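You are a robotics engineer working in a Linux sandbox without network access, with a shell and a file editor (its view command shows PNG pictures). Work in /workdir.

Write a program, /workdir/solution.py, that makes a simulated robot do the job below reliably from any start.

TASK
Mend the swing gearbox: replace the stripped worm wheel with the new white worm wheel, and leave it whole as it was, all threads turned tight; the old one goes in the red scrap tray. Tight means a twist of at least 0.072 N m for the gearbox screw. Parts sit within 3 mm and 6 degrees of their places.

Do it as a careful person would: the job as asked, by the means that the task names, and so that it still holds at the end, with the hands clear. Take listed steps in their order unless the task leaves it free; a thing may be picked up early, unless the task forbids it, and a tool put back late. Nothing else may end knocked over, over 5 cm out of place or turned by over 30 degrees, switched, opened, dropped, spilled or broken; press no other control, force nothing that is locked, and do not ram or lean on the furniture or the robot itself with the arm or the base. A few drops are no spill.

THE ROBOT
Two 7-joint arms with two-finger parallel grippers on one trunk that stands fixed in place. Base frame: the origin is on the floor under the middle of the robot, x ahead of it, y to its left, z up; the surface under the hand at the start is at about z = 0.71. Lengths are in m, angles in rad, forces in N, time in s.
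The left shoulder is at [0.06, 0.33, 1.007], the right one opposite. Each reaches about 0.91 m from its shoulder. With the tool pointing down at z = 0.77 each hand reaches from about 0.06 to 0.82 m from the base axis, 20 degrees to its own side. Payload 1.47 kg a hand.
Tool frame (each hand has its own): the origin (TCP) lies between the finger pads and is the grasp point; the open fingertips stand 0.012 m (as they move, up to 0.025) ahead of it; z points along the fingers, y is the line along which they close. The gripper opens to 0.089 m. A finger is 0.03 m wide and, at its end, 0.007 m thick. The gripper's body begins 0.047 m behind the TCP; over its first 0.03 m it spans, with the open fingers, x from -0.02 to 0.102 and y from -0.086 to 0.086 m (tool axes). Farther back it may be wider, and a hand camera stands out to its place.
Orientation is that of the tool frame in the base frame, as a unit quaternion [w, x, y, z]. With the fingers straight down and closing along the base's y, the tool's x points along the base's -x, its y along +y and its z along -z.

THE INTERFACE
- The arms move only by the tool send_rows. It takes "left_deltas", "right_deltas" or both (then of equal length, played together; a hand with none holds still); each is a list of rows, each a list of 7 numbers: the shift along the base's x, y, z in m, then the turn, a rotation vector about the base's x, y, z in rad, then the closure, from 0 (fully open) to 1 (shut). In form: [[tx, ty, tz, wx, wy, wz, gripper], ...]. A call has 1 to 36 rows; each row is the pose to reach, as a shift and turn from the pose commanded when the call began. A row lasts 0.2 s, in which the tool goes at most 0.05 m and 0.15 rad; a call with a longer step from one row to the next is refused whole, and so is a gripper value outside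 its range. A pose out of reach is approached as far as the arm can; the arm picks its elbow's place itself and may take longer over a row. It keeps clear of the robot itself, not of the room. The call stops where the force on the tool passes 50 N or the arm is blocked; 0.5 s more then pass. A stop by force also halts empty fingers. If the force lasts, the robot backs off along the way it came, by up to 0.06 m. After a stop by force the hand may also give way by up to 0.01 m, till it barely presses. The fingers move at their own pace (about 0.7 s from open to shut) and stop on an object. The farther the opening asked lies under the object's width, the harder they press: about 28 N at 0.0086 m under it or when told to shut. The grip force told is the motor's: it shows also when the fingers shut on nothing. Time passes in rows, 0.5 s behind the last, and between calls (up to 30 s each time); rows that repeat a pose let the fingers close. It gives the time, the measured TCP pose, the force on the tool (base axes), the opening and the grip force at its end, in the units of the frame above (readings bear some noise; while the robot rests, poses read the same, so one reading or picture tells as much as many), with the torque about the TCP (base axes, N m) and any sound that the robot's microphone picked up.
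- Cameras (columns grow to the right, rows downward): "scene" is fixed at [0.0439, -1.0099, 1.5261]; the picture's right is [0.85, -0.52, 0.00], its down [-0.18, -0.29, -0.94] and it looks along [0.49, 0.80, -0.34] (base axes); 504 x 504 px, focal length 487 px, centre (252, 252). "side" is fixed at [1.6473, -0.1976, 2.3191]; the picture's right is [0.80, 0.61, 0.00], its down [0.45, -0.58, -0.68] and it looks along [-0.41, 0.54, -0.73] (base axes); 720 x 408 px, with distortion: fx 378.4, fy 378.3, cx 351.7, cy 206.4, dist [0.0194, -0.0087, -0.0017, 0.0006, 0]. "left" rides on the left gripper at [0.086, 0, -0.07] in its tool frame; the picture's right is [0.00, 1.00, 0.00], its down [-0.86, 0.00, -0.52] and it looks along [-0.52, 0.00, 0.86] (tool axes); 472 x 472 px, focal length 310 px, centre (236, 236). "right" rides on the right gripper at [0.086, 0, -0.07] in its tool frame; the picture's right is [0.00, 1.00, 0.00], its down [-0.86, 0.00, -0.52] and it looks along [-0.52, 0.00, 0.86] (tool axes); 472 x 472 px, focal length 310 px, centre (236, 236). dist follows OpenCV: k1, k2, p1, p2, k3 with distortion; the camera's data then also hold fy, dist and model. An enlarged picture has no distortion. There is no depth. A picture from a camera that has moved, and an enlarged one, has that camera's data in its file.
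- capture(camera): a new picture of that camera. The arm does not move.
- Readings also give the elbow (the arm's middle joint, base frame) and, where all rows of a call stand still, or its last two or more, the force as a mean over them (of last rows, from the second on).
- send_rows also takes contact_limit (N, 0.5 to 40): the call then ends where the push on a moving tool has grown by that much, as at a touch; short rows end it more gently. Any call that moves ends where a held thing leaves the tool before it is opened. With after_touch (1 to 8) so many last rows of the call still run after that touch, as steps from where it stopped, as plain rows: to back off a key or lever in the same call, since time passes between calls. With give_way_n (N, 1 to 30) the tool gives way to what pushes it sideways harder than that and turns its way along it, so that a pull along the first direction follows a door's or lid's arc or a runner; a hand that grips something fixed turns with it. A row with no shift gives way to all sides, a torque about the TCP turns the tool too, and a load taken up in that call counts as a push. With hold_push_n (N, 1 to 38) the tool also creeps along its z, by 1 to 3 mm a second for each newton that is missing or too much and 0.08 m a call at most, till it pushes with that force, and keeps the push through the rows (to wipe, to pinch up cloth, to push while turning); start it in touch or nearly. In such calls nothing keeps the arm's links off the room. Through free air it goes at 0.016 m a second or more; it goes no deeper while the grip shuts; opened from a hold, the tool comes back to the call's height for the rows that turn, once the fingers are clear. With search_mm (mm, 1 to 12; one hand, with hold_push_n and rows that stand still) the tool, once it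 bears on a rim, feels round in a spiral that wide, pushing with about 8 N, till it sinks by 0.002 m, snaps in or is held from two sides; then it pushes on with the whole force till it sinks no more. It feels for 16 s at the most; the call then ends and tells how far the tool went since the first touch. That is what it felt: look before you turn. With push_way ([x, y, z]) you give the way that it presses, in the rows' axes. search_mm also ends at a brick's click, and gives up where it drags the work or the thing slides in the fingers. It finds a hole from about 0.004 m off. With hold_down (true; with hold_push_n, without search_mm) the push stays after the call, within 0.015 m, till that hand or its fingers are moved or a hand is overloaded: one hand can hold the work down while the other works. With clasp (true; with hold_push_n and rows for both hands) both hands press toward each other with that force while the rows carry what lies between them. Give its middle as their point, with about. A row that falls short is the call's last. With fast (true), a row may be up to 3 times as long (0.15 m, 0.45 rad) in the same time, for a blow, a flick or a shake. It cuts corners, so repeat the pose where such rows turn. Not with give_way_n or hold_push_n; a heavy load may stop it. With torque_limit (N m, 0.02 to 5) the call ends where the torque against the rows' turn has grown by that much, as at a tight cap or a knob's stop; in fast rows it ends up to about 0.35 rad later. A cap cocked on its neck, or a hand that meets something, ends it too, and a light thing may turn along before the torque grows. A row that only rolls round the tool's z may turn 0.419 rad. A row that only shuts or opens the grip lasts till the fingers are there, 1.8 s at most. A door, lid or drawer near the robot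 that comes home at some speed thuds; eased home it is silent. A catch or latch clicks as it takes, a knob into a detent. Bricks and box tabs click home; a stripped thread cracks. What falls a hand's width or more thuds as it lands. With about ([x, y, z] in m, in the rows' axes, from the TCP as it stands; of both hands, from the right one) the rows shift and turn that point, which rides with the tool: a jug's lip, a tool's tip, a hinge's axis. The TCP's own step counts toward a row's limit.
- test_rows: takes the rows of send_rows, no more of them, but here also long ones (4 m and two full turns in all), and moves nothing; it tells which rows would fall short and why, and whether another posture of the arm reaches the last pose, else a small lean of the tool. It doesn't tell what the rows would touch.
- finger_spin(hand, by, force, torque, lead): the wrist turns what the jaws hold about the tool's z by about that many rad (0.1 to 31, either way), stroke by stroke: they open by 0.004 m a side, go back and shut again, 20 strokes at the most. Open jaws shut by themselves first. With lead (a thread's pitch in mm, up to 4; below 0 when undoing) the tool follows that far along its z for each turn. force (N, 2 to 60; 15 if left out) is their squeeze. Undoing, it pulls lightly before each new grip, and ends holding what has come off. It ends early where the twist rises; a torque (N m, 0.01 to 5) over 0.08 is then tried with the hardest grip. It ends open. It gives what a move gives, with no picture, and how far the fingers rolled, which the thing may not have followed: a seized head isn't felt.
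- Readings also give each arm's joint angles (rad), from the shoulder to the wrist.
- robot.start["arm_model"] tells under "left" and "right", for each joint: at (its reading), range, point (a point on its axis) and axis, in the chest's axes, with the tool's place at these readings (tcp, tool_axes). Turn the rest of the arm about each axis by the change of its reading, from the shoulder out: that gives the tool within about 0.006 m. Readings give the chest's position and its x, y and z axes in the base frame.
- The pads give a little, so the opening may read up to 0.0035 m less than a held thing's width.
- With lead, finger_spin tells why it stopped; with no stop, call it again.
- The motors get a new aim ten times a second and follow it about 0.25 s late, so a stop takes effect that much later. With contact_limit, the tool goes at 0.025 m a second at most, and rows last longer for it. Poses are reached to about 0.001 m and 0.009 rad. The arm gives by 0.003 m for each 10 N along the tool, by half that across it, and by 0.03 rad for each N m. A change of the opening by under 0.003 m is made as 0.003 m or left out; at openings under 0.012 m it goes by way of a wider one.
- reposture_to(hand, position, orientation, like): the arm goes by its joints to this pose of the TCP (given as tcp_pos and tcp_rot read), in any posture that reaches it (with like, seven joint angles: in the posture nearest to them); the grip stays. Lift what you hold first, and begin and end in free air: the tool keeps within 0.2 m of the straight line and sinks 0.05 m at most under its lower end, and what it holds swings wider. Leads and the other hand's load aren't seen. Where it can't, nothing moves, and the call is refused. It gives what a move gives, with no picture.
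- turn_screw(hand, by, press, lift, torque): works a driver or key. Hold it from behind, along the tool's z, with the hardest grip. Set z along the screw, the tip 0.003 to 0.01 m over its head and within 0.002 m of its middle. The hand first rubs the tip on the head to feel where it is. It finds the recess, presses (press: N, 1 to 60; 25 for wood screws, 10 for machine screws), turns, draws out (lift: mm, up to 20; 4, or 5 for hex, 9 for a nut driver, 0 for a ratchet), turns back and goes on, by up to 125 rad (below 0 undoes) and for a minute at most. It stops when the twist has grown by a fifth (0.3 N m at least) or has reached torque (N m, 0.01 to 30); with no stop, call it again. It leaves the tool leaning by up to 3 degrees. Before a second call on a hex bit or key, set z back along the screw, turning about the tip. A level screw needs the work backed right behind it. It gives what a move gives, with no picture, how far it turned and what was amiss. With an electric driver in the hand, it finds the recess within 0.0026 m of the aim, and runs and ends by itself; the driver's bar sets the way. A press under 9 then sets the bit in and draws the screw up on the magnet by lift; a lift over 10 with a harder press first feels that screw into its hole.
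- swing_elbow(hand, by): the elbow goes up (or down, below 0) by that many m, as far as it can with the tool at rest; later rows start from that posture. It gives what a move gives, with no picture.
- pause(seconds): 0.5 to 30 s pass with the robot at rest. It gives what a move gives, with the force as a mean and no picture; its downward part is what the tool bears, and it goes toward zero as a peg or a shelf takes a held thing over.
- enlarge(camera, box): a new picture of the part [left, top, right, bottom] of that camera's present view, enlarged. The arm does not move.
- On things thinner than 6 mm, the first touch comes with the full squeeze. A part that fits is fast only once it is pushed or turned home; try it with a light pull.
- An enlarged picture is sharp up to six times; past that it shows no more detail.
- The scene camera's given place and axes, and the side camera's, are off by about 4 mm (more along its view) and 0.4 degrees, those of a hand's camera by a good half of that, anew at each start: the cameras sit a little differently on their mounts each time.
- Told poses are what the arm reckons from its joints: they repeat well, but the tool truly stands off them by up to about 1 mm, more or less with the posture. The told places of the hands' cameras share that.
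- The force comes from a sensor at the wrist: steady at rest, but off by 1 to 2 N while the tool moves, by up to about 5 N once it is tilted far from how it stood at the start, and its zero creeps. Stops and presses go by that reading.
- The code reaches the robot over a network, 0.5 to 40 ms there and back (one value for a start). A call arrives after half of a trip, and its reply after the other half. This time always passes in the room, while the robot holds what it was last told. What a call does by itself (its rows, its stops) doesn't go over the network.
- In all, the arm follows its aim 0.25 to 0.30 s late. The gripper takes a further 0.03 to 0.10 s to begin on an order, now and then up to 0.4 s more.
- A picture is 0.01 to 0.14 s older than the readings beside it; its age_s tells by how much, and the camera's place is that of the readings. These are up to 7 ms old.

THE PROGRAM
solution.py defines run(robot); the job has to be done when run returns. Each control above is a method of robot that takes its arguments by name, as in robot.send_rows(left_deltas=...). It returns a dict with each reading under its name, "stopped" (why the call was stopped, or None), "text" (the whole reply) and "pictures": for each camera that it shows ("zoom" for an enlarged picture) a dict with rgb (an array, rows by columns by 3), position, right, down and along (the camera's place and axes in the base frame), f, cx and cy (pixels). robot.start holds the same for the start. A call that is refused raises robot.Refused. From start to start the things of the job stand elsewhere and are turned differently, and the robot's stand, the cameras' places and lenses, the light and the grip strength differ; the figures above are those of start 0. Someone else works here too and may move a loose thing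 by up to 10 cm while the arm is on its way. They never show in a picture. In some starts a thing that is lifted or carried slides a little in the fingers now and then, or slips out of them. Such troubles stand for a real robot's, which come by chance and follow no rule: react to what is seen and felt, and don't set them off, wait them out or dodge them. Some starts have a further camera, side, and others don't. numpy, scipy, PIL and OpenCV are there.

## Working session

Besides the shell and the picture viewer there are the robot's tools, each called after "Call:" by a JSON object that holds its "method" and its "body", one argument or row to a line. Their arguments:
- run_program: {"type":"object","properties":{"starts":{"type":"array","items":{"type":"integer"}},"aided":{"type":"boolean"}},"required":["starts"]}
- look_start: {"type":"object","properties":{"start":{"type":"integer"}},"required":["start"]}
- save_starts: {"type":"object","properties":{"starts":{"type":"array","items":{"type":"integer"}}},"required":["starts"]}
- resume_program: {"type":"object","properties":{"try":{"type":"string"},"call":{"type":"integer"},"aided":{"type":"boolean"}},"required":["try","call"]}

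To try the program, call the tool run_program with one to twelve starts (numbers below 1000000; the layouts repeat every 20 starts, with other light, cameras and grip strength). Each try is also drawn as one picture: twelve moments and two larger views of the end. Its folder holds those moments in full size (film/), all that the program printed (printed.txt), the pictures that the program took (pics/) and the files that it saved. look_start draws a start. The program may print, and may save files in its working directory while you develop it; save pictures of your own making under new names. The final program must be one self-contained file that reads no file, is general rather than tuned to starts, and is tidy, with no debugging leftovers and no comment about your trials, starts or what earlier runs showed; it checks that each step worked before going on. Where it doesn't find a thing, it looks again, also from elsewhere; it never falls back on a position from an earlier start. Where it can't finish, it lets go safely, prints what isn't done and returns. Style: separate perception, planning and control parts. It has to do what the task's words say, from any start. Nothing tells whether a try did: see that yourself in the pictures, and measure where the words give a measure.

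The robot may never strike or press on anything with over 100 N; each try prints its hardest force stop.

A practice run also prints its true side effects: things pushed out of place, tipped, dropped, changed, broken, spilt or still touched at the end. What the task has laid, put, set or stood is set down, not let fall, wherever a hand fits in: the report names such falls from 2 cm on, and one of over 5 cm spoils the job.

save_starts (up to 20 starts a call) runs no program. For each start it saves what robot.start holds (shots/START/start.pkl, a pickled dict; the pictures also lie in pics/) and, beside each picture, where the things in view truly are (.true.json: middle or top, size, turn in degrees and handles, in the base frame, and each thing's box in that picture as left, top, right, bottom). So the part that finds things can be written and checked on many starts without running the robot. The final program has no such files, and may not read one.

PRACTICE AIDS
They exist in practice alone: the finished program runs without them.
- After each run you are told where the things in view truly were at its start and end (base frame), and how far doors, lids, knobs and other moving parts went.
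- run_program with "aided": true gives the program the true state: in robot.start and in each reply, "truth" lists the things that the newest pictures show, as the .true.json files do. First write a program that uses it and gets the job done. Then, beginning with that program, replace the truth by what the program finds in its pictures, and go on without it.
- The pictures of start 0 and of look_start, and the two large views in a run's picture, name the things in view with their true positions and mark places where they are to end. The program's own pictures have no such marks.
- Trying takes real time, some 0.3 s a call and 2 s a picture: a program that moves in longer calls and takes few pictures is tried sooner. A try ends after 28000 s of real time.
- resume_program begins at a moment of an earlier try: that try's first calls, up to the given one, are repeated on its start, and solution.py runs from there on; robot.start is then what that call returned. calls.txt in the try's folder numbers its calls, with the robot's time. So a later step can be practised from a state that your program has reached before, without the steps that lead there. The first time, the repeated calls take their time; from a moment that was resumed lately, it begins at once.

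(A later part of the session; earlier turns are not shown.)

```bash
cd /workdir && cat src/a_head.py src/b_sight.py
```

```text
"""Mend the swing gearbox of a pedestal fan: swap its stripped worm wheel for the new one.

The right hand takes the gearbox apart and builds it up again. The left hand holds the motor
down while the knob is pulled, brings the old wheel to the tray, and holds the screwdriver while
the right hand changes its grip on it.
"""
from dataclasses import dataclass
from functools import partial

import cv2
import numpy as np
from scipy.optimize import least_squares
from scipy.spatial.transform import Rotation

# ---------------------------------------------------------------------------------------------
# Geometry
# ---------------------------------------------------------------------------------------------

UP = np.array([0.0, 0.0, 1.0])


class Unfinished(Exception):
    """A step of the job could not be done."""


class Slipped(Unfinished):
    """What the hand was to hold is not, or no longer, between its fingers."""


class Missing(Unfinished):
    """A thing is not where it was looked for."""


def wrap(angle):
    return (angle + np.pi) % (2 * np.pi) - np.pi


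def unit(angle):
    return np.array([np.cos(angle), np.sin(angle)])


def bearing(vector):
    return float(np.arctan2(vector[1], vector[0]))


def length(vector):
    return float(np.linalg.norm(vector))


def at(xy, z):
    return np.array([xy[0], xy[1], z])


def turn(rotation_vector):
    return Rotation.from_rotvec(rotation_vector).as_matrix()


def tool_axes(heading, lean=(0, 0, 0)):
    """Axes of a tool that points down, camera side toward heading, and is then turned by lean."""
    c, s = unit(heading)
    return turn(lean) @ np.array([[c, s, 0], [s, -c, 0], [0, 0, -1.0]])


def lean_towards(direction, angle):
    """The lean that brings the wrist toward a compass direction."""
    return angle * at(unit(direction + np.pi / 2), 0)


# ---------------------------------------------------------------------------------------------
# The shapes of the hand and of the work (m)
# ---------------------------------------------------------------------------------------------

FULL_GAP = 0.089
FINGERTIP = 0.0248
CAMERA_PLACE = np.array([0.086, 0.0, -0.07])
CAMERA_AXES = np.array([[0, 1, 0], [-0.856, 0, -0.517], [-0.517, 0, 0.856]])
SHOULDERS = {"left": np.array([0.06, 0.33]), "right": np.array([0.06, -0.33])}

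TABLE = 0.71
BOARD_TOP = TABLE + 0.008
TRAY_FLOOR = TABLE + 0.004
HOUSING_TOP = TABLE + 0.063
SPINDLE_TOP = TABLE + 0.113
PLATE = 0.0037
PLATE_TOP = HOUSING_TOP + PLATE
PLATE_EDGE = 0.038
HEAD = 0.0036
HEAD_TOP = PLATE_TOP + HEAD
PITCH = 0.0007
THREAD = 0.005
RACK_TOP = BOARD_TOP + 0.007
SCREW_LAYOUT = np.array([[0.030, 0.031], [-0.030, 0.031], [-0.030, -0.031]])
RACK_LAYOUT = np.array([[-0.032, 0], [0, 0], [0.032, 0]])
DRIVER_AXIS = TABLE + 0.0235
DRIVER_SLOPE = np.radians(3.4)
HANDLE_WIDTH = 0.0335
NECK_WIDTH = 0.0274
SHAFT_RADIUS = 0.003
DRIVER_REACH = 0.176

WHOLE, FAR, NEAR = 0, 1, -1
EITHER, BRIGHT, DARK = 0, 1, -1


@dataclass(frozen=True)
class Rim:
    """A circular edge: how far under the top it lies, which half shows, how its inside looks."""
    radius: float
    drop: float = 0.0
    arc: int = WHOLE
    shade: int = EITHER


@dataclass(frozen=True)
class Part:
    """A part of the gearbox: its size, how deep the fingers take it, and where its foot sits."""
    name: str
    height: float
    width: float
    depth: float
    seat: float
    colour: str
    rims: tuple
    slack: float = 0.016

    @property
    def hang(self):
        """How far the foot hangs under the grasp point."""
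        return FINGERTIP + self.height - self.depth

    @property
    def open_gap(self):
        return self.width + self.slack

    @property
    def clear(self):
        """The height of the grasp point at which the foot passes well over the spindle."""
        return SPINDLE_TOP + 0.018 + self.hang


WHEEL_RIMS = (Rim(0.0074), Rim(0.003, shade=DARK))
KNOB = Part("knob", 0.026, 0.0216, 0.019, TABLE + 0.100, "white",
            (Rim(0.009, shade=BRIGHT), Rim(0.0109, 0.0023, shade=BRIGHT)))
COVER = Part("cover", 0.031, 0.0268, 0.017, HOUSING_TOP, "grey",
             (Rim(0.0135), Rim(0.0029, shade=DARK)))
COLLAR = Part("collar", 0.010, 0.0187, 0.0088, TABLE + 0.080, "yellow",
              (Rim(0.0095), Rim(0.003, 0.0003)))
OLD_WHEEL = Part("stripped wheel", 0.036, 0.0145, 0.015, TABLE + 0.044, "yellow", WHEEL_RIMS)
NEW_WHEEL = Part("white wheel", 0.036, 0.0145, 0.015, TABLE + 0.044, "white", WHEEL_RIMS)
SCREW = Part("screw", 0.015, 0.0087, 0.006, HEAD_TOP + THREAD - 0.015, "grey",
             (Rim(0.0036, shade=BRIGHT), Rim(0.0027, shade=DARK),
              Rim(0.0045, 0.001, FAR, BRIGHT), Rim(0.0045, HEAD, NEAR)), slack=0.0065)
THREADED_HOLE = (Rim(0.0024, shade=DARK),)
PLAIN_HOLE = (Rim(0.0028, shade=DARK),)


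# ---------------------------------------------------------------------------------------------
# Perception
# ---------------------------------------------------------------------------------------------

class Camera:
    """What is learnt about one camera: its colour gains, and its mounting error in its own axes."""

    def __init__(self, picture):
        pixels = picture["rgb"].reshape(-1, 3).astype(float)
        pixels = pixels[(pixels[:, 1] > 35) & (pixels.max(axis=1) < 245)]
        grey = np.median(pixels / pixels[:, 1:2], axis=0) * np.median(pixels[:, 1])
        self.gains = np.float32(0.35 / grey)
        self.mount = np.zeros(6)
        self.focal, self.middle = picture["f"], picture["cx"]

    def box_around(self, point, radius):
        """The square of the picture that shows a ball around a point given in the tool's axes."""
        seen = CAMERA_AXES @ (point - CAMERA_PLACE)
        half = int(np.clip(self.focal * radius / seen[2], 40, self.middle))
        column, row = np.clip(self.middle + self.focal * seen[:2] / seen[2], half, 2 * self.middle - half)
        return [int(column) - half, int(row) - half, int(column) + half, int(row) + half]

    def view(self, picture):
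        return View(picture, self.gains, self.mount)

    def calibrate(self, sightings):
        """Fit the mounting error to (view, pattern) pairs of the seated screws; tells whether they agree."""
        def misfit(guess):
            mount, true_places = guess[:6], laid_out(SCREW_LAYOUT, guess[6:8], guess[8])
            errors = [mount[:3] / [0.002, 0.002, 0.0045], mount[3:] / 0.004]
            for view, pattern in sightings:
                mended = View(view.picture, self.gains, mount)
                for seen, true in zip(pattern.places[pattern.visible], true_places[pattern.visible]):
                    errors.append((mended.ground(view.pixel(at(seen, HEAD_TOP)), HEAD_TOP) - true) / 0.0003)
            return np.concatenate(errors)

        first = sightings[0][1]
        fit = least_squares(misfit, [*self.mount, *first.centre, first.axis], x_scale=0.001)
        if fit.cost < 30:
            self.mount = fit.x[:6]
        return fit.cost < 30


class View:
    """A picture together with the place and the axes of the camera that took it."""

    def __init__(self, picture, gains, mount):
        told = np.array([picture["right"], picture["down"], picture["along"]]).T
        self.picture = picture
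        self.image = picture["rgb"].astype(np.float32) * gains
        self.eye = np.array(picture["position"]) + told @ mount[:3]
        self.axes = told @ turn(mount[3:])
        self.focal = picture["f"]
        self.middle = np.array([picture["cx"], picture["cy"]]) - 0.5

    def pixel(self, points):
        seen = (points - self.eye) @ self.axes
        return self.middle + self.focal * seen[..., :2] / np.maximum(seen[..., 2:], 1e-6)

    def ray(self, pixel):
        return self.axes @ np.append((np.asarray(pixel) - self.middle) / self.focal, 1)

    def ground(self, pixel, z):
        ray = self.ray(pixel)
        return (self.eye + ray * (z - self.eye[2]) / ray[2])[:2]

    def grain(self, point):
        """The size of one pixel at a point."""
        return length(point - self.eye) / self.focal

    def from_above(self, grid, z):
        """The picture laid on a level plane, and which cells of the grid it covers."""
        levels = np.full((grid.count, grid.count), z)
        pixels = self.pixel(np.dstack([grid.places, levels])).astype(np.float32)
        image = cv2.remap(self.image, pixels, None, cv2.INTER_LINEAR, borderMode=cv2.BORDER_REPLICATE)
        return image, ((pixels >= 0) & (pixels <= np.array(self.image.shape[1::-1]) - 1)).all(axis=2)


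class Grid:
    """A square of cells around a centre; rows run along x and columns along y."""

    def __init__(self, centre, half, step):
        self.centre, self.step = np.asarray(centre)[:2], step
        self.count = 2 * int(half / step) + 1
        self.corner = self.centre - step * (self.count // 2)
        self.places = self.corner + step * np.moveaxis(np.indices((self.count, self.count)), 0, -1)

    def cell(self, xy):
        cell = np.rint((xy - self.corner) / self.step).astype(int).clip(0, self.count - 1)
        return cell[..., 0], cell[..., 1]

    def distances(self, xy):
        return np.linalg.norm(self.places - xy, axis=2)

    def peak(self, scores, near, within):
        """The best place within a distance of a point, and its score."""
        allowed = np.where(self.distances(near) <= within, scores, -np.inf)
        cell = np.unravel_index(np.argmax(allowed), allowed.shape)
        return self.places[cell], float(allowed[cell])


def blur(image, sigma):
    return cv2.GaussianBlur(np.float32(image), (0, 0), sigma)


def correlate(field, kernel):
    """The real part of the correlation of a complex field with a complex kernel."""
    return sum(cv2.filter2D(np.float32(take(field)), -1, np.float32(take(kernel)),
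                            borderType=cv2.BORDER_CONSTANT) for take in (np.real, np.imag))


def colour_mask(image, colour):
    """Which pixels of a balanced image have a colour."""
    red, green, blue = np.moveaxis(blur(image, 1), -1, 0)
    warmth = (red - blue) / (red + blue + 0.03)
    redness = (red - green) / (red + green + 0.03)
    return {
        "white": (np.abs(warmth) < 0.18) & (green > 0.48),
        "grey": np.abs(warmth) < 0.14,
        "yellow": (warmth > 0.14) & (redness < 0.6 * warmth),
        "red": (redness > 0.25) & (redness > 0.8 * warmth),
        "blue": warmth < -0.17,
    }[colour]


def rim_scores(view, grid, rims, top):
    """For each cell, how well the picture's edges follow the rims of a thing that stands there.

    Edges count by their direction and by their strength against what is around them, so that a
    clear outline scores above 1 in any light.
    """
    away = bearing(grid.centre - view.eye[:2])
    total = 0
    for rim in rims:
        image, covered = view.from_above(grid, top - rim.drop)
        along_x, along_y = np.gradient(blur(image, 1.2), axis=(0, 1))
        slope = (along_x + 1j * along_y) * covered[..., None]
        energy = np.mean(np.abs(slope) ** 2, axis=2)
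        contrast = blur(energy, 2.5) + 3 * np.median(energy[covered] if covered.any() else 0) + 2e-6
        cells = rim.radius / grid.step
        rows, columns = np.mgrid[-int(cells) - 3:int(cells) + 4, -int(cells) - 3:int(cells) + 4]
        angle = np.arctan2(columns, rows)
        ring = np.exp(-(np.hypot(rows, columns) - cells) ** 2) * (rim.arc * np.cos(angle - away) >= 0)
        ring /= ring.sum()
        if rim.shade == EITHER:
            total += correlate(np.mean(slope ** 2, axis=2) / contrast, ring * np.exp(2j * angle))
        else:
            field = np.mean(slope * np.abs(slope), axis=2) / contrast
            total += correlate(field, -rim.shade * ring * np.exp(1j * angle))
    return total / len(rims)


def find_part(view, part, near, within, count=1, by_colour=True):
    """The likeliest places of an upright part's top around a point, as (place, score) pairs."""
    grid = Grid(near, within + part.width / 2 + 0.003, max(0.8 * view.grain(near), 0.00018))
    scores = rim_scores(view, grid, part.rims, near[2])
    if by_colour:
        tinted = colour_mask(view.from_above(grid, near[2])[0], part.colour)
        scores = scores * np.minimum(1, 1.6 * blur(tinted, part.width / 4 / grid.step))
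    found = []
    for _ in range(count):
        xy, score = grid.peak(scores, near[:2], within)
        found.append((at(xy, near[2]), score))
        scores = np.where(grid.distances(xy) < part.width, 0, scores)
    return found


def crossing(sightings):
    """The point nearest to the lines of sight, given as (view, a point on the line) pairs."""
    across = [np.eye(3) - np.outer(point - view.eye, point - view.eye) / length(point - view.eye) ** 2
              for view, point in sightings]
    return np.linalg.solve(sum(across), sum(a @ view.eye for a, (view, _) in zip(across, sightings)))


def laid_out(layout, centre, axis):
    return centre + layout @ np.array([unit(axis), unit(axis + np.pi / 2)])


@dataclass
class Pattern:
    """Three screws or screw holes: the pose that fits them, and where and how well each is seen.

    The gearbox's centre is its spindle, and its axis points from there to the motor.
    """
    centre: np.ndarray
    axis: float
    holes: np.ndarray
    places: np.ndarray
    scores: np.ndarray

    @property
    def visible(self):
        return self.scores > 0.6

    @property
    def count(self):
        return int(np.sum(self.visible))


def find_pattern(view, layout, marks, near, within, axis=None):
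    """A layout of three marks, each given as (rims, height), around a place and turned about like axis."""
    grid = Grid(near, within + 0.052, max(0.8 * view.grain(at(near, marks[0][1])), 0.00025))
    play = 0.0008 + grid.step
    levels = {mark: rim_scores(view, grid, *mark) for mark in set(marks)}
    scores = [levels[mark] for mark in marks]
    window = np.ones((2 * int(play / grid.step) + 1,) * 2)
    spread = np.array([cv2.dilate(np.sqrt(level.clip(0, 1)), window) for level in scores])
    centres = Grid(near, within, play).places.reshape(-1, 1, 2)
    swing = np.clip(within / 0.04, 0.3, 0.7)
    angles = np.arange(-np.pi, np.pi, 0.02) if axis is None else axis + np.arange(-swing, swing, 0.02)
    fits = np.array([spread[(range(3), *grid.cell(laid_out(layout, centres, angle)))].sum(axis=1)
                     for angle in angles])
    best_angle, best_centre = np.unravel_index(np.argmax(fits), fits.shape)
    guesses = laid_out(layout, centres[best_centre], angles[best_angle])
    places, peaks = map(np.array, zip(*(grid.peak(level, guess, 2 * play) for level, guess in zip(scores, guesses))))
    weights = 2000 * peaks.clip(0.05, 1)[:, None] ** 2
    pose = least_squares(lambda p: ((laid_out(layout, p[:2], p[2]) - places) * weights).ravel(),
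                         [*centres[best_centre, 0], angles[best_angle]], loss="soft_l1").x
    return Pattern(pose[:2], pose[2], laid_out(layout, pose[:2], pose[2]), places, peaks)


def find_edge(view, centre, distance, facing):
    """The direction in which a level straight edge, a distance from a centre, truly faces, or None."""
    along, across = np.meshgrid(np.arange(-0.02, 0.02, 0.0005), np.arange(-0.003, 0.003, 0.0001))
    middle = centre + at(distance * unit(facing), 0)
    angles, steps = facing + np.arange(-0.15, 0.15, 0.002), []
    for angle in angles:
        band = middle + across[..., None] * at(unit(angle), 0) + along[..., None] * at(unit(angle + np.pi / 2), 0)
        profile = cv2.remap(view.image, np.float32(view.pixel(band)), None, cv2.INTER_LINEAR).mean(axis=(1, 2))
        steps.append(np.sum(np.diff(profile) ** 2))
    return angles[np.argmax(steps)] if max(steps) > 2 * np.median(steps) else None


def patches(view, grid, z, colour, smallest, largest):
    """The places (n by 2) of each patch of a colour whose area lies between two bounds."""
    image, covered = view.from_above(grid, z)
    mask = np.uint8(colour_mask(image, colour) & covered)
    count, labels = cv2.connectedComponents(cv2.morphologyEx(mask, cv2.MORPH_CLOSE, np.ones((7, 7))))
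    areas = np.bincount(labels.ravel()) * grid.step ** 2
    return [grid.places[labels == k] for k in range(1, count) if smallest < areas[k] < largest]


def find_tray(view, near, within):
    """The middle of the red tray, or None."""
    for patch in patches(view, Grid(near, within + 0.08, 0.0015), TABLE + 0.02, "red", 0.007, 0.02):
        middle, sides, _ = cv2.minAreaRect(np.float32(patch))
        if 0.095 < min(sides) and max(sides) < 0.135:
            return np.array(middle)
    return None


@dataclass
class Driver:
    """The screwdriver as it lies: the end of its handle, and the direction to its tip."""
    butt: np.ndarray
    direction: float


def find_driver(view, near, within):
    """The screwdriver, known by the two blue ends of its handle, or None."""
    blue = patches(view, Grid(near, within + 0.1, 0.0007), DRIVER_AXIS + 0.004, "blue", 1.5e-4, 1e-3)
    for neck in blue:
        for cap in blue:
            span = neck.mean(axis=0) - cap.mean(axis=0)
            if not 0.068 < length(span) < 0.092:
                continue
            axes = np.array([unit(bearing(span)), unit(bearing(span) + np.pi / 2)])
            (neck_low, neck_high), (cap_low, cap_high) = (
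                np.percentile(patch @ axes.T, [1, 99], axis=0) for patch in (neck, cap))
            if neck_high[0] - neck_low[0] > cap_high[0] - cap_low[0]:
                butt = np.array([cap_low[0], (cap_low[1] + cap_high[1]) / 2]) @ axes
                return Driver(butt, bearing((neck_low + neck_high) / 2 @ axes - butt))
    return None


def find_tip(view, near):
    """The pixel of the driver's tip, or None: where its shaft, rising from the picture's foot, ends."""
    half = round(SHAFT_RADIUS / view.grain(near))
    downward, across = np.abs(np.gradient(np.log(blur(view.image.mean(axis=2), 1.5) + 0.03)))
    sides = np.sqrt(np.roll(across, half, axis=1) * np.roll(across, -half, axis=1))
    stretch = cv2.blur(sides, (1, 2 * half + 1))
    ending = np.roll(stretch, -half, axis=0) - np.roll(stretch, half, axis=0)
    scores = np.sqrt(ending.clip(0) * cv2.blur(downward, (2 * half - 1, 1)))
    rows, columns = np.indices(scores.shape)
    expected = view.pixel(near)
    scores[np.hypot(columns - expected[0], rows - expected[1]) > 4 * half] = 0
    row, column = np.unravel_index(np.argmax(scores), scores.shape)
    return np.array([column, row]) if scores[row, column] > 0.012 else None


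def clutter(view, grid):
    """For each cell, 1 where the bench shows colour or edges, 0 where it is bare, between if unseen."""
    image, covered = view.from_above(grid, TABLE)
    edges = np.hypot(*np.gradient(np.log(blur(image.mean(axis=2), 0.7) + 0.05))) > 0.08
    return np.where(covered, edges | ~colour_mask(image, "grey"), 0.15)
```

```bash
cd /workdir && cat src/c_plan.py src/d_control.py
```

```text
# ---------------------------------------------------------------------------------------------
# Planning
# ---------------------------------------------------------------------------------------------

ROLL_RANGE = 2.45
HALF_STROKE = 2.25
STROKE_RISE = PITCH * HALF_STROKE / np.pi
HOVER = 0.08
CRUISE = TABLE + 0.2
LOOKOUT = TABLE + 0.32
RESTS = {"left": np.array([0.33, 0.45, 1.0]), "right": np.array([0.33, -0.42, 1.0])}
WORK_AREAS = {"left": np.array([0.55, 0.15]), "right": np.array([0.52, -0.17])}


def azimuth(side, xy):
    return bearing(np.asarray(xy)[:2] - SHOULDERS[side])


def stretch(side, xy):
    return np.linalg.norm(np.asarray(xy)[..., :2] - SHOULDERS[side], axis=-1)


def reach(z):
    """How far from its shoulder a hand that points down gets at a height."""
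    return np.sqrt(0.715 ** 2 - (z - 0.746) ** 2)


def nearest_heading(side, xy, wish):
    """The heading nearest to a wish that the wrist can take at a place."""
    return azimuth(side, xy) + np.clip(wrap(wish - azimuth(side, xy)), -ROLL_RANGE, ROLL_RANGE)


def within_reach(side, xy, z):
    """The place nearest to xy that the hand can take at a height."""
    distance = np.clip(stretch(side, xy), 0.28, reach(z) - 0.005)
    return at(SHOULDERS[side] + distance * unit(azimuth(side, xy)), z)


def lookouts(side, near):
    """High poses from which to search around a place, the most promising first."""
    ahead = azimuth(side, near)
    for shift, wish in (([0, 0], np.pi), ([0, 0], ahead + 1.3), ([0, 0], ahead - 1.3),
                        ([0, 0.15], np.pi), ([0, -0.15], np.pi), ([-0.12, 0], ahead)):
        place = within_reach(side, near + shift + 0.04 * unit(wish), LOOKOUT)
        yield place, nearest_heading(side, place, wish)


def surroundings(xy, distance, rings=1):
    """A place, and then rings of places around it that lie about a distance apart."""
    return [xy] + [xy + ring * distance * unit(k * np.pi / 3 / ring)
                   for ring in range(1, rings + 1) for k in range(6 * ring)]


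def square_heading(gearbox, wish):
    """The heading nearest to a wish that is square to the cover's edges."""
    return wish + wrap(4 * (gearbox.axis - wish)) / 4


def work_heading(gearbox):
    """A square heading with the camera on the side away from the shoulder."""
    return square_heading(gearbox, azimuth("right", gearbox.centre) + 0.75)


def screw_heading(gearbox, screw):
    """A heading at which both fingers pass by the cover's boss on their way to a screw."""
    ahead = azimuth("right", gearbox.holes[screw])
    return ahead + wrap(2 * (bearing(gearbox.holes[screw] - gearbox.centre) - ahead)) / 2


def cover_heading(gearbox, cover):
    """A heading square to the loose cover's edges that suits the wrist there and on the gearbox."""
    fits = work_heading(gearbox) - gearbox.axis + np.array([0, -1, 1, 2]) * np.pi / 2
    return next(cover.axis + fit for fit in fits
                if all(abs(wrap(pose.axis + fit - azimuth("right", pose.centre))) < ROLL_RANGE - 0.1
                       for pose in (gearbox, cover)))


def inspection_place(centre, heading, z):
    """Where the hand stands for its camera to look almost straight down on a place at a height."""
    return within_reach("right", centre - 0.048 * unit(heading), max(z + 0.138, CRUISE - 0.03))


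def board_axes(driver):
    """The directions along the driver as it lies on its board, and across to the board's back."""
    aside = unit(driver.direction + np.pi / 2)
    return np.array([unit(driver.direction), aside * np.sign(aside[0])])


def parking_spot(grid, clutter_map, gearbox, driver, taken, room, sides):
    """A bare spot of the bench in front of the work, near the gearbox and in reach of the sides.

    taken lists (place, room) for the spots given out before.
    """
    def motor_distance(places):
        offset = places - gearbox.centre
        along = np.clip(offset @ unit(gearbox.axis), 0, 0.11)
        return np.linalg.norm(offset - along[..., None] * unit(gearbox.axis), axis=-1)

    def board_distance(places):
        offset = (places - driver.butt) @ board_axes(driver).T - [0.105, 0.048]
        return np.linalg.norm((np.abs(offset) - [0.115, 0.08]).clip(0), axis=-1)

    size = 2 * int((room + 0.025) / grid.step) + 1
    cost = grid.distances(gearbox.centre) + 2 * cv2.blur(np.float32(clutter_map), (size, size))
    ahead = grid.places[..., 0] - driver.butt[0]
    allowed = (ahead > -0.22) & (ahead < 0.04) & (grid.places[..., 0] > 0.22)
    allowed &= (motor_distance(grid.places) > 0.135) & (board_distance(grid.places) > room + 0.015)
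    allowed &= motor_distance(grid.places + 0.1 * unit(work_heading(gearbox))) > 0.07
    for side in sides:
        forward, distance = grid.places[..., 0] - SHOULDERS[side][0], stretch(side, grid.places)
        allowed &= (distance > 0.3) & (distance < 0.66) & (forward > 0.45 * distance)
    for place, other_room in taken:
        allowed &= grid.distances(place) > room + other_room + 0.035
    if not allowed.any():
        raise Unfinished("there is no room on the bench to put the parts down")
    return grid.places[allowed][np.argmin(cost[allowed])]


@dataclass
class HoldDown:
    """A way for the left hand to press on the cover from one side, with its fingers shut."""
    side: float
    heading: float
    lean: np.ndarray
    press: np.ndarray

    def backed_off(self, outward, upward):
        return self.press + at(outward * unit(self.side), upward)


def hold_downs(gearbox):
    """Ways to hold the gearbox down that pass by the motor's body, the handiest first."""
    for offset in np.radians([35, 50, 25, 70, 90, -55, -70, 110, -90]):
        side = gearbox.axis % (2 * np.pi) + offset
        lean = lean_towards(side, np.radians(60))
        for roll in (np.pi / 2, -np.pi / 2):
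            heading = nearest_heading("left", gearbox.centre, side + roll)
            fingertip = at(gearbox.centre + 0.028 * unit(side), PLATE_TOP + 0.006)
            if abs(wrap(heading - side - roll)) < 0.2:
                yield HoldDown(side, heading, lean, fingertip - FINGERTIP * tool_axes(heading, lean)[:, 2])


def driver_pose(tip_goal, tip, heading):
    """The place and the lean that bring the driver's tip (tool axes) to a goal, upright if in reach."""
    short = stretch("right", tip_goal) - (reach(tip_goal[2] + tip[2]) - 0.003)
    lean = lean_towards(azimuth("right", tip_goal) + np.pi, max(0, short) / 0.43)
    return tip_goal - tool_axes(heading, lean) @ tip, lean


def cradle_pose(driver):
    """The place and the heading at which the right hand grips the lying driver by its handle."""
    place = at(driver.butt + 0.022 * unit(driver.direction), DRIVER_AXIS + 0.013)
    return place, nearest_heading("right", place, driver.direction)


def board_spot(driver):
    """A bare place on the board, behind the driver's cradle."""
    return driver.butt + [0.1, 0.035] @ board_axes(driver)


def rack_place(driver):
    """Where on the board the middle of the screw rack is to be expected."""
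    return driver.butt + [0.152, 0.093] @ board_axes(driver)


def handover_place(driver):
    """Where the driver's neck is while it passes from hand to hand: well within the bench's edges."""
    return at(driver.butt + [-0.02, 0.08], TABLE + 0.29)


def crosswise_pose(neck):
    """The place and the lean at which the right hand holds the driver upright by its side."""
    lean = np.array([np.pi / 2 - DRIVER_SLOPE, 0, 0])
    return neck + 0.068 * UP + turn(lean) @ (0.0125 * UP), lean


# ---------------------------------------------------------------------------------------------
# Control
# ---------------------------------------------------------------------------------------------

class Arm:
    """One arm with its gripper and camera.

    The pose that it is meant to have is a place (aim), a heading, a lean and the fingers' gap.
    Rows count from the pose that the robot holds as commanded; origin is the reckoning of that.
    level is how much too high the robot tells the hand's places.
    """

    def __init__(self, robot, side):
        self.robot, self.side = robot, side
        self.camera = Camera(robot.start["pictures"][side])
        self.level = 0.0
        self.read(robot.start)
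        self.gap = min(self.opening + 0.0005, FULL_GAP)
        self.heading = self.unloaded = 0.0
        self.sync()

    def read(self, reply):
        self.reply = reply
        w, x, y, z = reply[self.side + "_tcp_rot"]
        self.place = reply[self.side + "_tcp_pos"] - self.level * UP
        self.axes = Rotation.from_quat([x, y, z, w]).as_matrix()
        self.force = np.array(reply.get(self.side + "_mean force", reply[self.side + "_ft_force"]))
        self.twist = reply[self.side + "_torque"][2]
        self.opening = reply[self.side + "_opening"]
        self.roll = reply[self.side + "_joint angles"][6]

    def measured(self):
        """The place, heading and lean as read; the wrist's roll tells which way round it stands."""
        pivot = np.cross(-UP, self.axes[:, 2])
        lean = pivot / max(length(pivot), 1e-9) * np.arctan2(length(pivot), -self.axes[2, 2])
        near = self.heading
        if length(lean) < 0.3:
            near = azimuth(self.side, self.place) + (self.roll if self.side == "left" else -self.roll)
        return self.place, near + wrap(bearing((turn(-lean) @ self.axes)[:, 0]) - near), lean

    def sync(self):
        self.aim, self.heading, self.lean = self.origin = self.measured()

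    def pose(self, place=None, heading=None, lean=None, gap=None):
        """A pose that is like the present one wherever nothing else is given."""
        return (self.aim if place is None else np.array(place, float),
                self.heading if heading is None else heading,
                self.lean if lean is None else np.array(lean, float),
                self.gap if gap is None else gap)

    def interpolate(self, route, step):
        """Cut a route into poses that lie one row apart."""
        last, poses = self.origin, []
        for place, heading, lean, gap in route:
            shift, roll, tilt = length(place - last[0]), abs(heading - last[1]), length(lean - last[2])
            only_rolls = shift < 0.003 and tilt < 0.01 and length(lean) < 0.01
            count = int(np.ceil(max(1, shift / step, (tilt + roll) / (0.41 if only_rolls else 0.14))))
            for k in range(1, count + 1):
                poses.append((*(a + (b - a) * k / count for a, b in zip(last, (place, heading, lean))), gap))
            last = (place, heading, lean)
        return poses

    def rows(self, poses):
        """Poses as the robot takes them, with each turn continuing the one before."""
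        start, spin, rows = tool_axes(*self.origin[1:]), np.zeros(3), []
        for place, heading, lean, gap in poses:
            short = Rotation.from_matrix(tool_axes(heading, lean) @ start.T).as_rotvec()
            long = short * (1 - 2 * np.pi / max(length(short), 1e-9))
            spin = short if length(short - spin) < length(long - spin) else long
            closure = np.clip(1 - gap / FULL_GAP, 0, 1)
            rows.append([float(value) for value in (*(place - self.origin[0]), *spin, closure)])
        return {self.side + "_deltas": rows}

    def can_follow(self, route):
        return "short" not in self.robot.test_rows(**self.rows(route))["text"]

    def follow(self, route, step=0.04, steady=False, **options):
        """Go along a route; returns why the robot stopped early, if it did.

        Unless steady is set, the hand's readings in free air correct the reckoning.
        """
        poses = self.interpolate(route, step)
        for first in range(0, len(poses), 36):
            batch = poses[first:first + 36]
            self.read(self.robot.send_rows(**self.rows(batch), **options))
            self.aim, self.heading, self.lean, self.gap = batch[-1]
            stopped = self.reply["stopped"]
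            if stopped:
                self.sync()
                if "left the tool" in stopped:
                    raise Slipped(f"what the {self.side} hand held has slipped from it")
                if not options:
                    raise Unfinished(f"the {self.side} arm {stopped}")
                return stopped
            if "out of reach" in self.reply["text"]:
                self.sync()
                if length(self.aim - batch[-1][0]) > 0.004:
                    raise Unfinished(f"the {self.side} arm does not reach {batch[-1][0].round(3)}")
            else:
                loaded = steady or length(self.force) > 3.5
                trust = 0 if loaded else 0.3 if length(self.place - self.aim) < 0.002 else 1
                self.origin = tuple(a + trust * (b - a) for a, b in zip(batch[-1], self.measured()))
        return None

    def move(self, place=None, heading=None, lean=None, gap=None, dwell=0, step=0.04, **options):
        return self.follow([self.pose(place, heading, lean, gap)] * (1 + dwell), step, **options)

    def rise(self, z, step=0.04):
        self.move(at(self.aim, max(z, self.aim[2])), step=step)

    def stay(self, count, **options):
        """Send rows that stand still."""
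        self.read(self.robot.send_rows(**self.rows([(*self.origin, self.gap)] * count), **options))
        if self.reply["stopped"] or options:
            self.sync()

    def grip(self, gap):
        self.gap = gap
        self.stay(3)

    def touch(self, goal, force, slow=0.011):
        """Go straight toward a goal, the last stretch slowly, till the hand is pushed back.

        Tells whether it was.
        """
        start, heading, lean, _ = self.pose()
        distance = max(length(goal - start), 1e-6)
        way = (goal - start) / distance
        route = [self.pose(goal - short * way) for short in np.arange(0, min(slow, distance), 0.0015)[::-1]]
        stopped = self.follow(route, contact_limit=force)
        if stopped and "on the row's line" in stopped:
            self.origin = (start + way * ((self.place - start) @ way), heading, lean)
            self.aim, self.heading, self.lean = self.origin
        return bool(stopped)

    def feel_down(self, z, force, spacing, borne=True):
        """Lower what the hand holds to a height at which it is borne, or which it only passes.

        Where it catches, the hand tries a little to one side after the other. Tells whether it got there.
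        """
        caught, places = np.inf, []
        while True:
            self.touch(at(self.aim, z - 0.004 * borne), force, slow=np.inf)
            if self.place[2] < z + 0.0015:
                return self.place[2] > z - 0.003
            if self.place[2] < caught - 0.0015:
                caught, places = self.place[2], surroundings(self.aim[:2], spacing, rings=2)[1:]
            if not places:
                return False
            free = self.aim[2] + 0.0015
            self.follow([self.pose(at(self.aim, free)), *[self.pose(at(places.pop(0), free))] * 2], steady=True)

    def feel_top(self, top, heading):
        """Bring the shut fingers down on a thing's top; returns how much higher it is felt."""
        self.travel(top + (FINGERTIP + 0.012) * UP, heading, gap=0)
        if not self.touch(top + (FINGERTIP - 0.008) * UP, 2, slow=0.016):
            raise Missing("the fingers did not meet what they felt for")
        return self.place[2] - FINGERTIP - top[2]

    def press(self, force, sound):
        """Press down step by step, giving way sideways, till a sound comes or the push is that hard."""
        for _ in range(45):
            if sound in self.reply["text"] or -self.pull > force:
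                break
            self.move(self.aim + at(0.0001 * self.force, -0.001), steady=True)
        self.move(self.place + 0.004 * UP, step=0.004, steady=True)

    def draw_up(self, distance, force, step):
        """Pull upward step by step; tells whether the hand rose that far before it took that force."""
        start = self.place[2]
        for _ in range(30):
            self.move(self.aim + step * UP, steady=True)
            if self.place[2] > start + distance or self.pull > force:
                break
        return self.place[2] > start + distance

    @property
    def pull(self):
        """How hard the hand is drawn down, as against its last stop in free air."""
        return self.unloaded - self.force[2]

    def travel(self, place, heading, height=CRUISE, gap=None):
        """Go up to a height, across, and down to a pose with the fingers pointing down."""
        upright = np.zeros(3)
        start, over = at(self.aim, max(height, self.aim[2])), at(place, max(height, place[2]))
        route = [self.pose(start, lean=upright)]
        meanwhile = 0.14 * length(over - start) / 0.04
        partway = heading - np.clip(heading - self.heading, -meanwhile, meanwhile)
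        if abs(partway - self.heading) > 0.3:
            route.append(self.pose(start, partway, upright, gap))
        route += [self.pose(over, heading, upright, gap), self.pose(place, heading, upright, gap)]
        self.follow(route)
        self.unloaded = self.force[2]

    def rest(self):
        """Go out of the way and take up the plain posture, with the wrist in the middle of its range."""
        place = RESTS[self.side]
        heading = azimuth(self.side, place)
        self.rise(CRUISE)
        self.move(place, np.clip(self.heading, heading - 1.5, heading + 1.5), np.zeros(3))
        x, y, z, w = Rotation.from_matrix(tool_axes(heading)).as_quat()
        plain = [-heading if self.side == "left" else heading, 0, 0, 2, 0, 1.3, 0]
        self.read(self.robot.reposture_to(hand=self.side, position=place.tolist(),
                                          orientation=[w, x, y, z], like=plain))
        self.sync()

    def holds(self, width):
        return self.gap == 0 and abs(self.opening - width) < 0.0025

    def turn_screw(self, **options):
        self.read(self.robot.turn_screw(hand=self.side, **options))
        self.sync()
        return self.reply["stopped"] or ""

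    def look(self, point=None, radius=None):
        """A view from the hand's camera, enlarged around a point if one is given."""
        if point is None:
            picture = self.robot.capture(camera=self.side)["pictures"][self.side]
        else:
            box = self.camera.box_around((point - self.place) @ self.axes, radius)
            picture = self.robot.enlarge(camera=self.side, box=box)["pictures"]["zoom"]
        return self.camera.view({**picture, "position": picture["position"] - self.level * UP})
```

```bash
cd /workdir && sed -n 1,420p src/e_job.py
```

```text
# ---------------------------------------------------------------------------------------------
# Keeping track of the things on the bench
# ---------------------------------------------------------------------------------------------

@dataclass
class Standing:
    """A loose part: its top, the heading to grip it with, and whether its height is made sure of."""
    top: np.ndarray
    heading: float
    gauged: bool = False


class Scout:
    """Takes the hands' cameras round the bench and keeps what they have shown.

    A part that is not among the loose ones sits on the spindle. lifts tells for each screw in the
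    gearbox how far it stands over its seat; racked names the screws that stand in the rack.
    """

    def __init__(self, left, right):
        self.left, self.right = left, right
        self.gearbox = self.driver = self.bench = None
        self.lifts = {0: 0.0, 1: 0.0, 2: 0.0}
        self.racked = set()
        self.loose = {}
        self.spots = {}
        self.blocked = []

    def search(self, arm, name, near, recognise):
        """Look around a place from one lookout after the other till recognise(view) finds a thing."""
        for place, heading in lookouts(arm.side, near[:2]):
            arm.travel(place, heading)
            found = recognise(arm.look())
            if found is not None:
                return found
        raise Missing(f"the {name} is not to be seen")

    def search_gearbox(self, near):
        def recognise(view):
            for top, _ in find_part(view, KNOB, at(near, KNOB.seat + KNOB.height), 0.3, count=4):
                close = self.right.look(at(top, HEAD_TOP), 0.075)
                top, score = find_part(close, KNOB, top, 0.008)[0]
                if score > 0.6 and find_pattern(close, SCREW_LAYOUT, self.marks(), top[:2], 0.006).count >= 2:
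                    return top[:2]
            return None

        centre = self.search(self.right, "gearbox", near, recognise)
        for side in (1.2, 0.5, -0.5, -1.2):
            seen = self.sight_gearbox(centre, None, 0.012, azimuth("right", centre) + side)[1]
            if seen.count == 3:
                return seen
        raise Missing("the gearbox's three screws are not to be seen")

    def search_part(self, arm, part, near):
        others = [standing.top for other, standing in self.loose.items() if other is not part]

        def recognise(view):
            seen = [find_part(arm.look(top, 0.04), part, top, 0.008)[0]
                    for top, _ in find_part(view, part, near, 0.22, count=3)
                    if all(length(top[:2] - other[:2]) > 0.02 for other in others)]
            top, score = max(seen, key=lambda sighting: sighting[1], default=(None, 0))
            return top if score > 0.8 else None

        return self.search(arm, part.name, near, recognise)

    def search_driver(self, near):
        return self.search(self.right, "screwdriver", near, lambda view: find_driver(view, near, 0.3))

    def search_tray(self, near):
        return self.search(self.left, "tray", near, lambda view: find_tray(view, near, 0.3))

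    def survey(self):
        """Find what the job needs, calibrate the right camera, and choose where to put parts down."""
        arm = self.right
        self.gearbox = self.search_gearbox(WORK_AREAS["right"])
        heading = square_heading(self.gearbox, azimuth("right", self.gearbox.centre) + np.pi / 2)
        arm.level += arm.feel_top(at(self.gearbox.centre, KNOB.seat + KNOB.height), heading)
        arm.stay(1)
        arm.sync()
        if not arm.camera.calibrate([self.inspect(heading), self.inspect(heading - np.pi)]):
            raise Unfinished("two views of the gearbox do not agree")

        self.driver = self.search_driver(WORK_AREAS["right"])
        on_board = at(board_spot(self.driver), BOARD_TOP + NEW_WHEEL.height)
        self.loose[NEW_WHEEL] = Standing(self.search_part(arm, NEW_WHEEL, on_board), np.pi)

        front = np.array([self.driver.butt[0] - 0.1, self.gearbox.centre[1]])
        place = within_reach("right", front - [0.04, 0], LOOKOUT)
        arm.travel(place, nearest_heading("right", place, np.pi), gap=0)
        grid = Grid(front, 0.3, 0.003)
        self.bench = grid, clutter(arm.look(), grid)

        self.inspect()
        for part in (OLD_WHEEL, COVER, COLLAR, KNOB, NEW_WHEEL):
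            self.choose_spot(part)

    def choose_spot(self, part):
        def room(thing):
            return 0.055 if thing is COVER else 0.02

        taken = [(spot, room(other)) for other, spot in self.spots.items() if other is not part]
        taken += [(spot, 0.04) for spot in self.blocked]
        sides = ("left", "right") if part is OLD_WHEEL else ("right",)
        self.spots[part] = parking_spot(*self.bench, self.gearbox, self.driver, taken, room(part), sides)

    def marks(self):
        """What there is to see at each of the gearbox's three screw holes, and at what height."""
        hole = (THREADED_HOLE, HOUSING_TOP) if COVER in self.loose else (PLAIN_HOLE, PLATE_TOP)
        return [(SCREW.rims, HEAD_TOP + self.lifts[screw]) if screw in self.lifts else hole for screw in range(3)]

    def sight(self, layout, marks, near, within, axis, heading):
        """Look straight down on a place for a pattern; returns view and pattern."""
        arm = self.right
        arm.travel(inspection_place(near[:2], heading, near[2]), heading)
        view = arm.look(near, within + 0.05)
        return view, find_pattern(view, layout, marks, near[:2], within, axis)

    def sight_gearbox(self, near, axis, within, heading):
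        return self.sight(SCREW_LAYOUT, self.marks(), at(near, PLATE_TOP), within, axis, heading)

    def inspect(self, heading=None):
        """Take the gearbox's place anew, looking round for it if it is gone; returns view and pattern."""
        known = self.gearbox
        heading = work_heading(known) if heading is None else heading
        view, seen = self.sight_gearbox(known.centre, known.axis, 0.012, heading)
        for guess in surroundings(known.centre, 0.08) if seen.count < 2 else ():
            seen = self.sight_gearbox(guess, known.axis, 0.05, heading)[1]
            if seen.count == 3:
                view, seen = self.sight_gearbox(seen.centre, seen.axis, 0.012, heading)
                break
        if seen.count < 2:
            raise Unfinished("the gearbox is not to be seen")
        self.gearbox = seen
        return view, seen

    def inspect_rack(self):
        """The screw rack as it is now, and the heading to work at it with."""
        marks = [(SCREW.rims, BOARD_TOP + SCREW.height) if screw in self.racked else (PLAIN_HOLE, RACK_TOP)
                 for screw in range(3)]
        for aside in (0, 1, -1):
            near, axis = at(rack_place(self.driver), RACK_TOP), self.driver.direction
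            heading = nearest_heading("right", near, axis + aside)
            seen = self.sight(RACK_LAYOUT, marks, near, 0.014, axis, heading)[1]
            if seen.count == 3 or aside and seen.count == 2:
                return seen, heading
            self.locate_driver()
        raise Missing("the screw rack is not to be seen")

    def inspect_cover(self):
        """The loose cover's pose, by its three screw holes."""
        plate = self.loose[COVER].top + (PLATE - COVER.height) * UP
        for aside in (0, 1.2, -1.2):
            heading = nearest_heading("right", plate, self.loose[COVER].heading + aside)
            seen = self.sight(SCREW_LAYOUT, [(PLAIN_HOLE, plate[2])] * 3, plate, 0.005, None, heading)[1]
            if seen.count == 3:
                return seen
        raise Missing("the cover's screw holes are not to be seen")

    def hover(self, arm, part, top, aside=0.0):
        """Look at a part from above its top or from beside that; returns view, top and score."""
        heading = nearest_heading(arm.side, top, self.loose[part].heading)
        across = unit(heading + np.pi / 2)
        place = at(top[:2] - aside * across * np.sign(across @ unit(azimuth(arm.side, top))), top[2] + HOVER)
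        arm.travel(place, heading, CRUISE if length(top[:2] - arm.aim[:2]) > 0.07 else 0, part.open_gap)
        view = arm.look(top, 0.035)
        return (view, *find_part(view, part, top, 0.018)[0])

    def locate(self, arm, part):
        """Take the place of a loose part anew, and leave the hand hovering over it."""
        known = self.loose[part]
        for _ in range(5):
            view, top, score = self.hover(arm, part, known.top)
            if score > 0.8 and known.gauged and length(top - known.top) < 0.009:
                known.top = top
                return known
            if score > 0.8:
                side_view, side_top, score = self.hover(arm, part, top, aside=0.06)
                top = crossing([(view, top), (side_view, side_top)])
            known.gauged = score > 0.8 and -0.005 < top[2] - part.height - TABLE < 0.03
            known.top = top if known.gauged else self.search_part(arm, part, known.top)
        raise Missing(f"the {part.name} is not to be seen from close by")

    def locate_driver(self):
        """Take the lying driver's place anew, and leave the right hand hovering over its handle."""
        for _ in range(4):
            known = self.driver
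            place, heading = cradle_pose(known)
            self.right.travel(place + 0.13 * UP, heading, gap=0.052)
            seen = find_driver(self.right.look(), known.butt, 0.15)
            self.driver = seen or self.search_driver(known.butt)
            if seen and length(seen.butt - known.butt) < 0.01:
                return seen
        raise Missing("the screwdriver is not to be seen from close by")


# ---------------------------------------------------------------------------------------------
# Handling the parts
# ---------------------------------------------------------------------------------------------

SNAP_WAY = 0.0015


class Fitter:
    """Takes parts off the spindle, stands them on the bench, and puts them on the spindle.

    fits tells for each part the hand's heading, from the gearbox's axis, with which it goes on.
    """

    def __init__(self, scout):
        self.scout, self.left, self.right = scout, scout.left, scout.right
        self.fits = {}
        self.carried = None

    def grasp(self, arm, part, top, heading):
        """From above a part, go down around it and grip it."""
        grasp = top + (FINGERTIP - part.depth) * UP
        arm.move(top + (FINGERTIP + 0.012) * UP, heading, np.zeros(3), part.open_gap)
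        if arm.touch(grasp, 4) and arm.place[2] > grasp[2] + 0.003:
            raise Unfinished(f"the fingers met something beside the {part.name}")
        arm.grip(0)
        if not arm.holds(part.width):
            arm.grip(part.open_gap)
            raise Missing(f"the fingers did not find the {part.name}")

    def grasp_on_spindle(self, part, heading):
        arm, gearbox = self.right, self.scout.gearbox
        top = at(gearbox.centre, part.seat + part.height)
        arm.travel(at(top, SPINDLE_TOP + FINGERTIP + 0.035), heading, gap=part.open_gap)
        self.grasp(arm, part, top, heading)
        self.fits[part] = arm.measured()[1] - gearbox.axis

    def check_hold(self, part):
        """Make sure that a part is in the right hand and has not slid in it."""
        arm = self.right
        top = arm.place + (FINGERTIP - part.depth) * arm.axes[:, 2]
        seen, score = find_part(arm.look(top, 0.025), part, top, 0.008, by_colour=False)[0]
        if not arm.holds(part.width):
            raise Slipped(f"the {part.name} is not in the hand")
        if score > 0.7 and length(seen - top) > 0.0025:
            raise Unfinished(f"the {part.name} has slid in the fingers")

    def pull_knob(self):
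        """Pull the knob loose with the right hand while the left one holds the gearbox down."""
        left, right = self.left, self.right
        for hold in hold_downs(self.scout.gearbox):
            route = [left.pose(hold.backed_off(*distances), hold.heading, hold.lean, 0)
                     for distances in ((0.1, 0.17), (0.03, 0.03), (0, 0.01))]
            halfway = left.pose((left.aim + route[0][0]) / 2, (left.heading + hold.heading) / 2, hold.lean / 2, 0)
            if left.can_follow([halfway, *route, left.pose(hold.backed_off(0, -0.008), hold.heading, hold.lean)]):
                break
        else:
            raise Unfinished("the left hand cannot get to the gearbox to hold it down")
        self.grasp_on_spindle(KNOB, nearest_heading("right", hold.press, hold.side + np.pi))
        try:
            left.follow(route)
            if not left.touch(hold.backed_off(0, -0.01), 5):
                raise Unfinished("the left hand does not bear on the gearbox")
            left.stay(7, hold_push_n=24, push_way=[0, 0, -1], hold_down=True)
            seated = right.aim
            if not right.draw_up(0.005, 36, 0.002):
                right.move(seated)
                raise Unfinished("the knob does not come off")
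        except Unfinished:
            right.grip(KNOB.open_gap)
            raise
        finally:
            left.follow(route[::-1])
            left.rest()

    def lift_off(self, part):
        """Draw the part in the right hand up off the spindle; one that is held back is left on it."""
        arm, start = self.right, self.right.aim
        if arm.touch(start + 0.012 * UP, 15) or arm.pull > 2.5:
            arm.move(start, step=0.002)
            arm.grip(part.open_gap)
            raise Unfinished(f"the {part.name} does not come off")
        arm.rise(part.clear, step=0.012)
        if not arm.holds(part.width):
            raise Slipped(f"the {part.name} has slipped from the hand")
        self.scout.loose[part] = Standing(at(arm.aim, TABLE + part.height), arm.heading)
        self.carried = arm, part

    def take_off(self, part):
        self.scout.inspect()
        if part is KNOB:
            self.pull_knob()
        else:
            self.grasp_on_spindle(part, work_heading(self.scout.gearbox))
        self.lift_off(part)

    def pick_up(self, arm, part):
        standing = self.scout.locate(arm, part)
        if part is COVER:
            cover = self.scout.inspect_cover()
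            standing.heading = cover_heading(self.scout.gearbox, cover)
            self.fits[part] = standing.heading - cover.axis
            self.scout.locate(arm, part)
        self.grasp(arm, part, standing.top, nearest_heading(arm.side, standing.top, standing.heading))
        if part in self.fits:
            self.fits[part] += wrap(arm.measured()[1] - standing.heading)
        self.carried = arm, part
        arm.rise(arm.aim[2] + 0.025, step=0.01)

    def fetch(self, arm, part):
        """Get a part into the hand; if it is not where it was thought, it is next sought elsewhere."""
        scout = self.scout
        if self.carried == (arm, part):
            return
        if part in scout.loose:
            self.pick_up(arm, part)
            return
        try:
            self.take_off(part)
        except Missing:
            scout.loose[part] = Standing(at(scout.gearbox.centre, TABLE + part.height), arm.heading)
            raise

    def set_down(self, xy, floor):
        """Stand the carried part on the bench or in the tray, and see that it stands there."""
        arm, part = self.carried
        z = floor + part.hang
        arm.travel(at(xy, z + 0.045), nearest_heading(arm.side, xy, arm.heading), part.clear)
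        if arm.touch(at(xy, z - 0.005), 3) and arm.place[2] > z + 0.012:
            self.scout.blocked.append(xy)
            self.scout.choose_spot(part)
            raise Unfinished(f"something is in the way of the {part.name}")
        standing = self.scout.loose[part] = Standing(at(xy, floor + part.height), arm.measured()[1])
        arm.grip(part.open_gap)
        self.carried = None
        arm.rise(standing.top[2] + HOVER)
        top, score = find_part(arm.look(standing.top, 0.035), part, standing.top, 0.014)[0]
        if score < 0.8:
            raise Unfinished(f"the {part.name} does not stand where it was put")
        standing.top, standing.gauged = top, True

    def park(self):
        """Stand the carried part, if there is one, on its spot of the bench."""
        if self.carried:
            arm, part = self.carried
            if arm.holds(part.width):
                self.set_down(self.scout.spots[part], TABLE)
            else:
                self.scout.loose[part] = Standing(at(arm.aim, TABLE + part.height), arm.heading)
                self.carried = None

    def square_cover(self):
        """Turn the cover, held just over the housing, till its edge is in line with the screw holes."""
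        arm = self.right
        facing = square_heading(self.scout.gearbox, arm.heading)
        for _ in range(3):
            foot = arm.place - COVER.hang * UP
            seen = find_edge(arm.look(foot + at(PLATE_EDGE * unit(facing), 0), 0.03), foot, PLATE_EDGE, facing)
            if seen is None or abs(facing - seen) < 0.004:
                return
            arm.move(heading=arm.heading + facing - seen, dwell=2, steady=True)

    def put_on(self, part):
        """Bring the carried part to its seat on the spindle; the hand still holds it afterwards."""
        arm, scout = self.right, self.scout
        gearbox = scout.inspect()[1]
        heading = nearest_heading("right", gearbox.centre, gearbox.axis + self.fits[part]) if part in self.fits else None
        arm.move(at(gearbox.centre, part.clear), heading)
        self.check_hold(part)
        arm.move(at(gearbox.centre, SPINDLE_TOP + 0.004 + part.hang), dwell=1)
        del scout.loose[part]
        self.carried = None
        seat = part.seat + part.hang
        if part is COVER and arm.feel_down(seat + 0.008, 4, 0.001, borne=False):
            self.square_cover()
        if not arm.feel_down(seat + SNAP_WAY * (part is KNOB), 4, 0.001):
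            self.lift_off(part)
            raise Unfinished(f"the {part.name} does not go down to its seat")

    def release(self, part):
        self.right.grip(part.open_gap)
        self.right.rise(CRUISE)

    def remove(self, part):
        self.fetch(self.right, part)
        self.park()

    def mount(self, part):
        self.fetch(self.right, part)
        self.put_on(part)
        self.release(part)

    def mount_cover(self):
        """Put the cover on, and see that its holes lie over the threaded ones."""
        self.fetch(self.right, COVER)
        self.put_on(COVER)
        self.release(COVER)
        housing = self.scout.gearbox
        seen = self.scout.sight_gearbox(housing.centre, housing.axis, 0.005, work_heading(housing))[1]
        if seen.count < 3 or abs(wrap(seen.axis - housing.axis)) > 0.025:
            self.grasp_on_spindle(COVER, work_heading(housing))
            self.lift_off(COVER)
            raise Unfinished("the cover's holes do not lie over the threaded ones")

    def mount_knob(self):
        """Set the knob on the spindle, press on it till it snaps home, and try it with a light pull."""
        arm = self.right
        if KNOB in self.scout.loose:
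            self.mount(KNOB)
        gearbox = self.scout.inspect()[1]
        arm.feel_top(at(gearbox.centre, KNOB.seat + KNOB.height), work_heading(gearbox))
        arm.press(40, "snap")
        self.grasp_on_spindle(KNOB, arm.heading)
        seated = arm.aim
        fast = not arm.draw_up(0.003, 3, 0.0007)
        arm.move(seated, steady=True)
        self.release(KNOB)
        if not fast:
            raise Unfinished("the knob does not snap home")

    def scrap(self, part):
        """Bring a loose part to the tray with the left hand."""
        self.right.rest()
        tray = self.scout.search_tray(WORK_AREAS["left"])
        self.scout.loose[part].heading = np.pi
```

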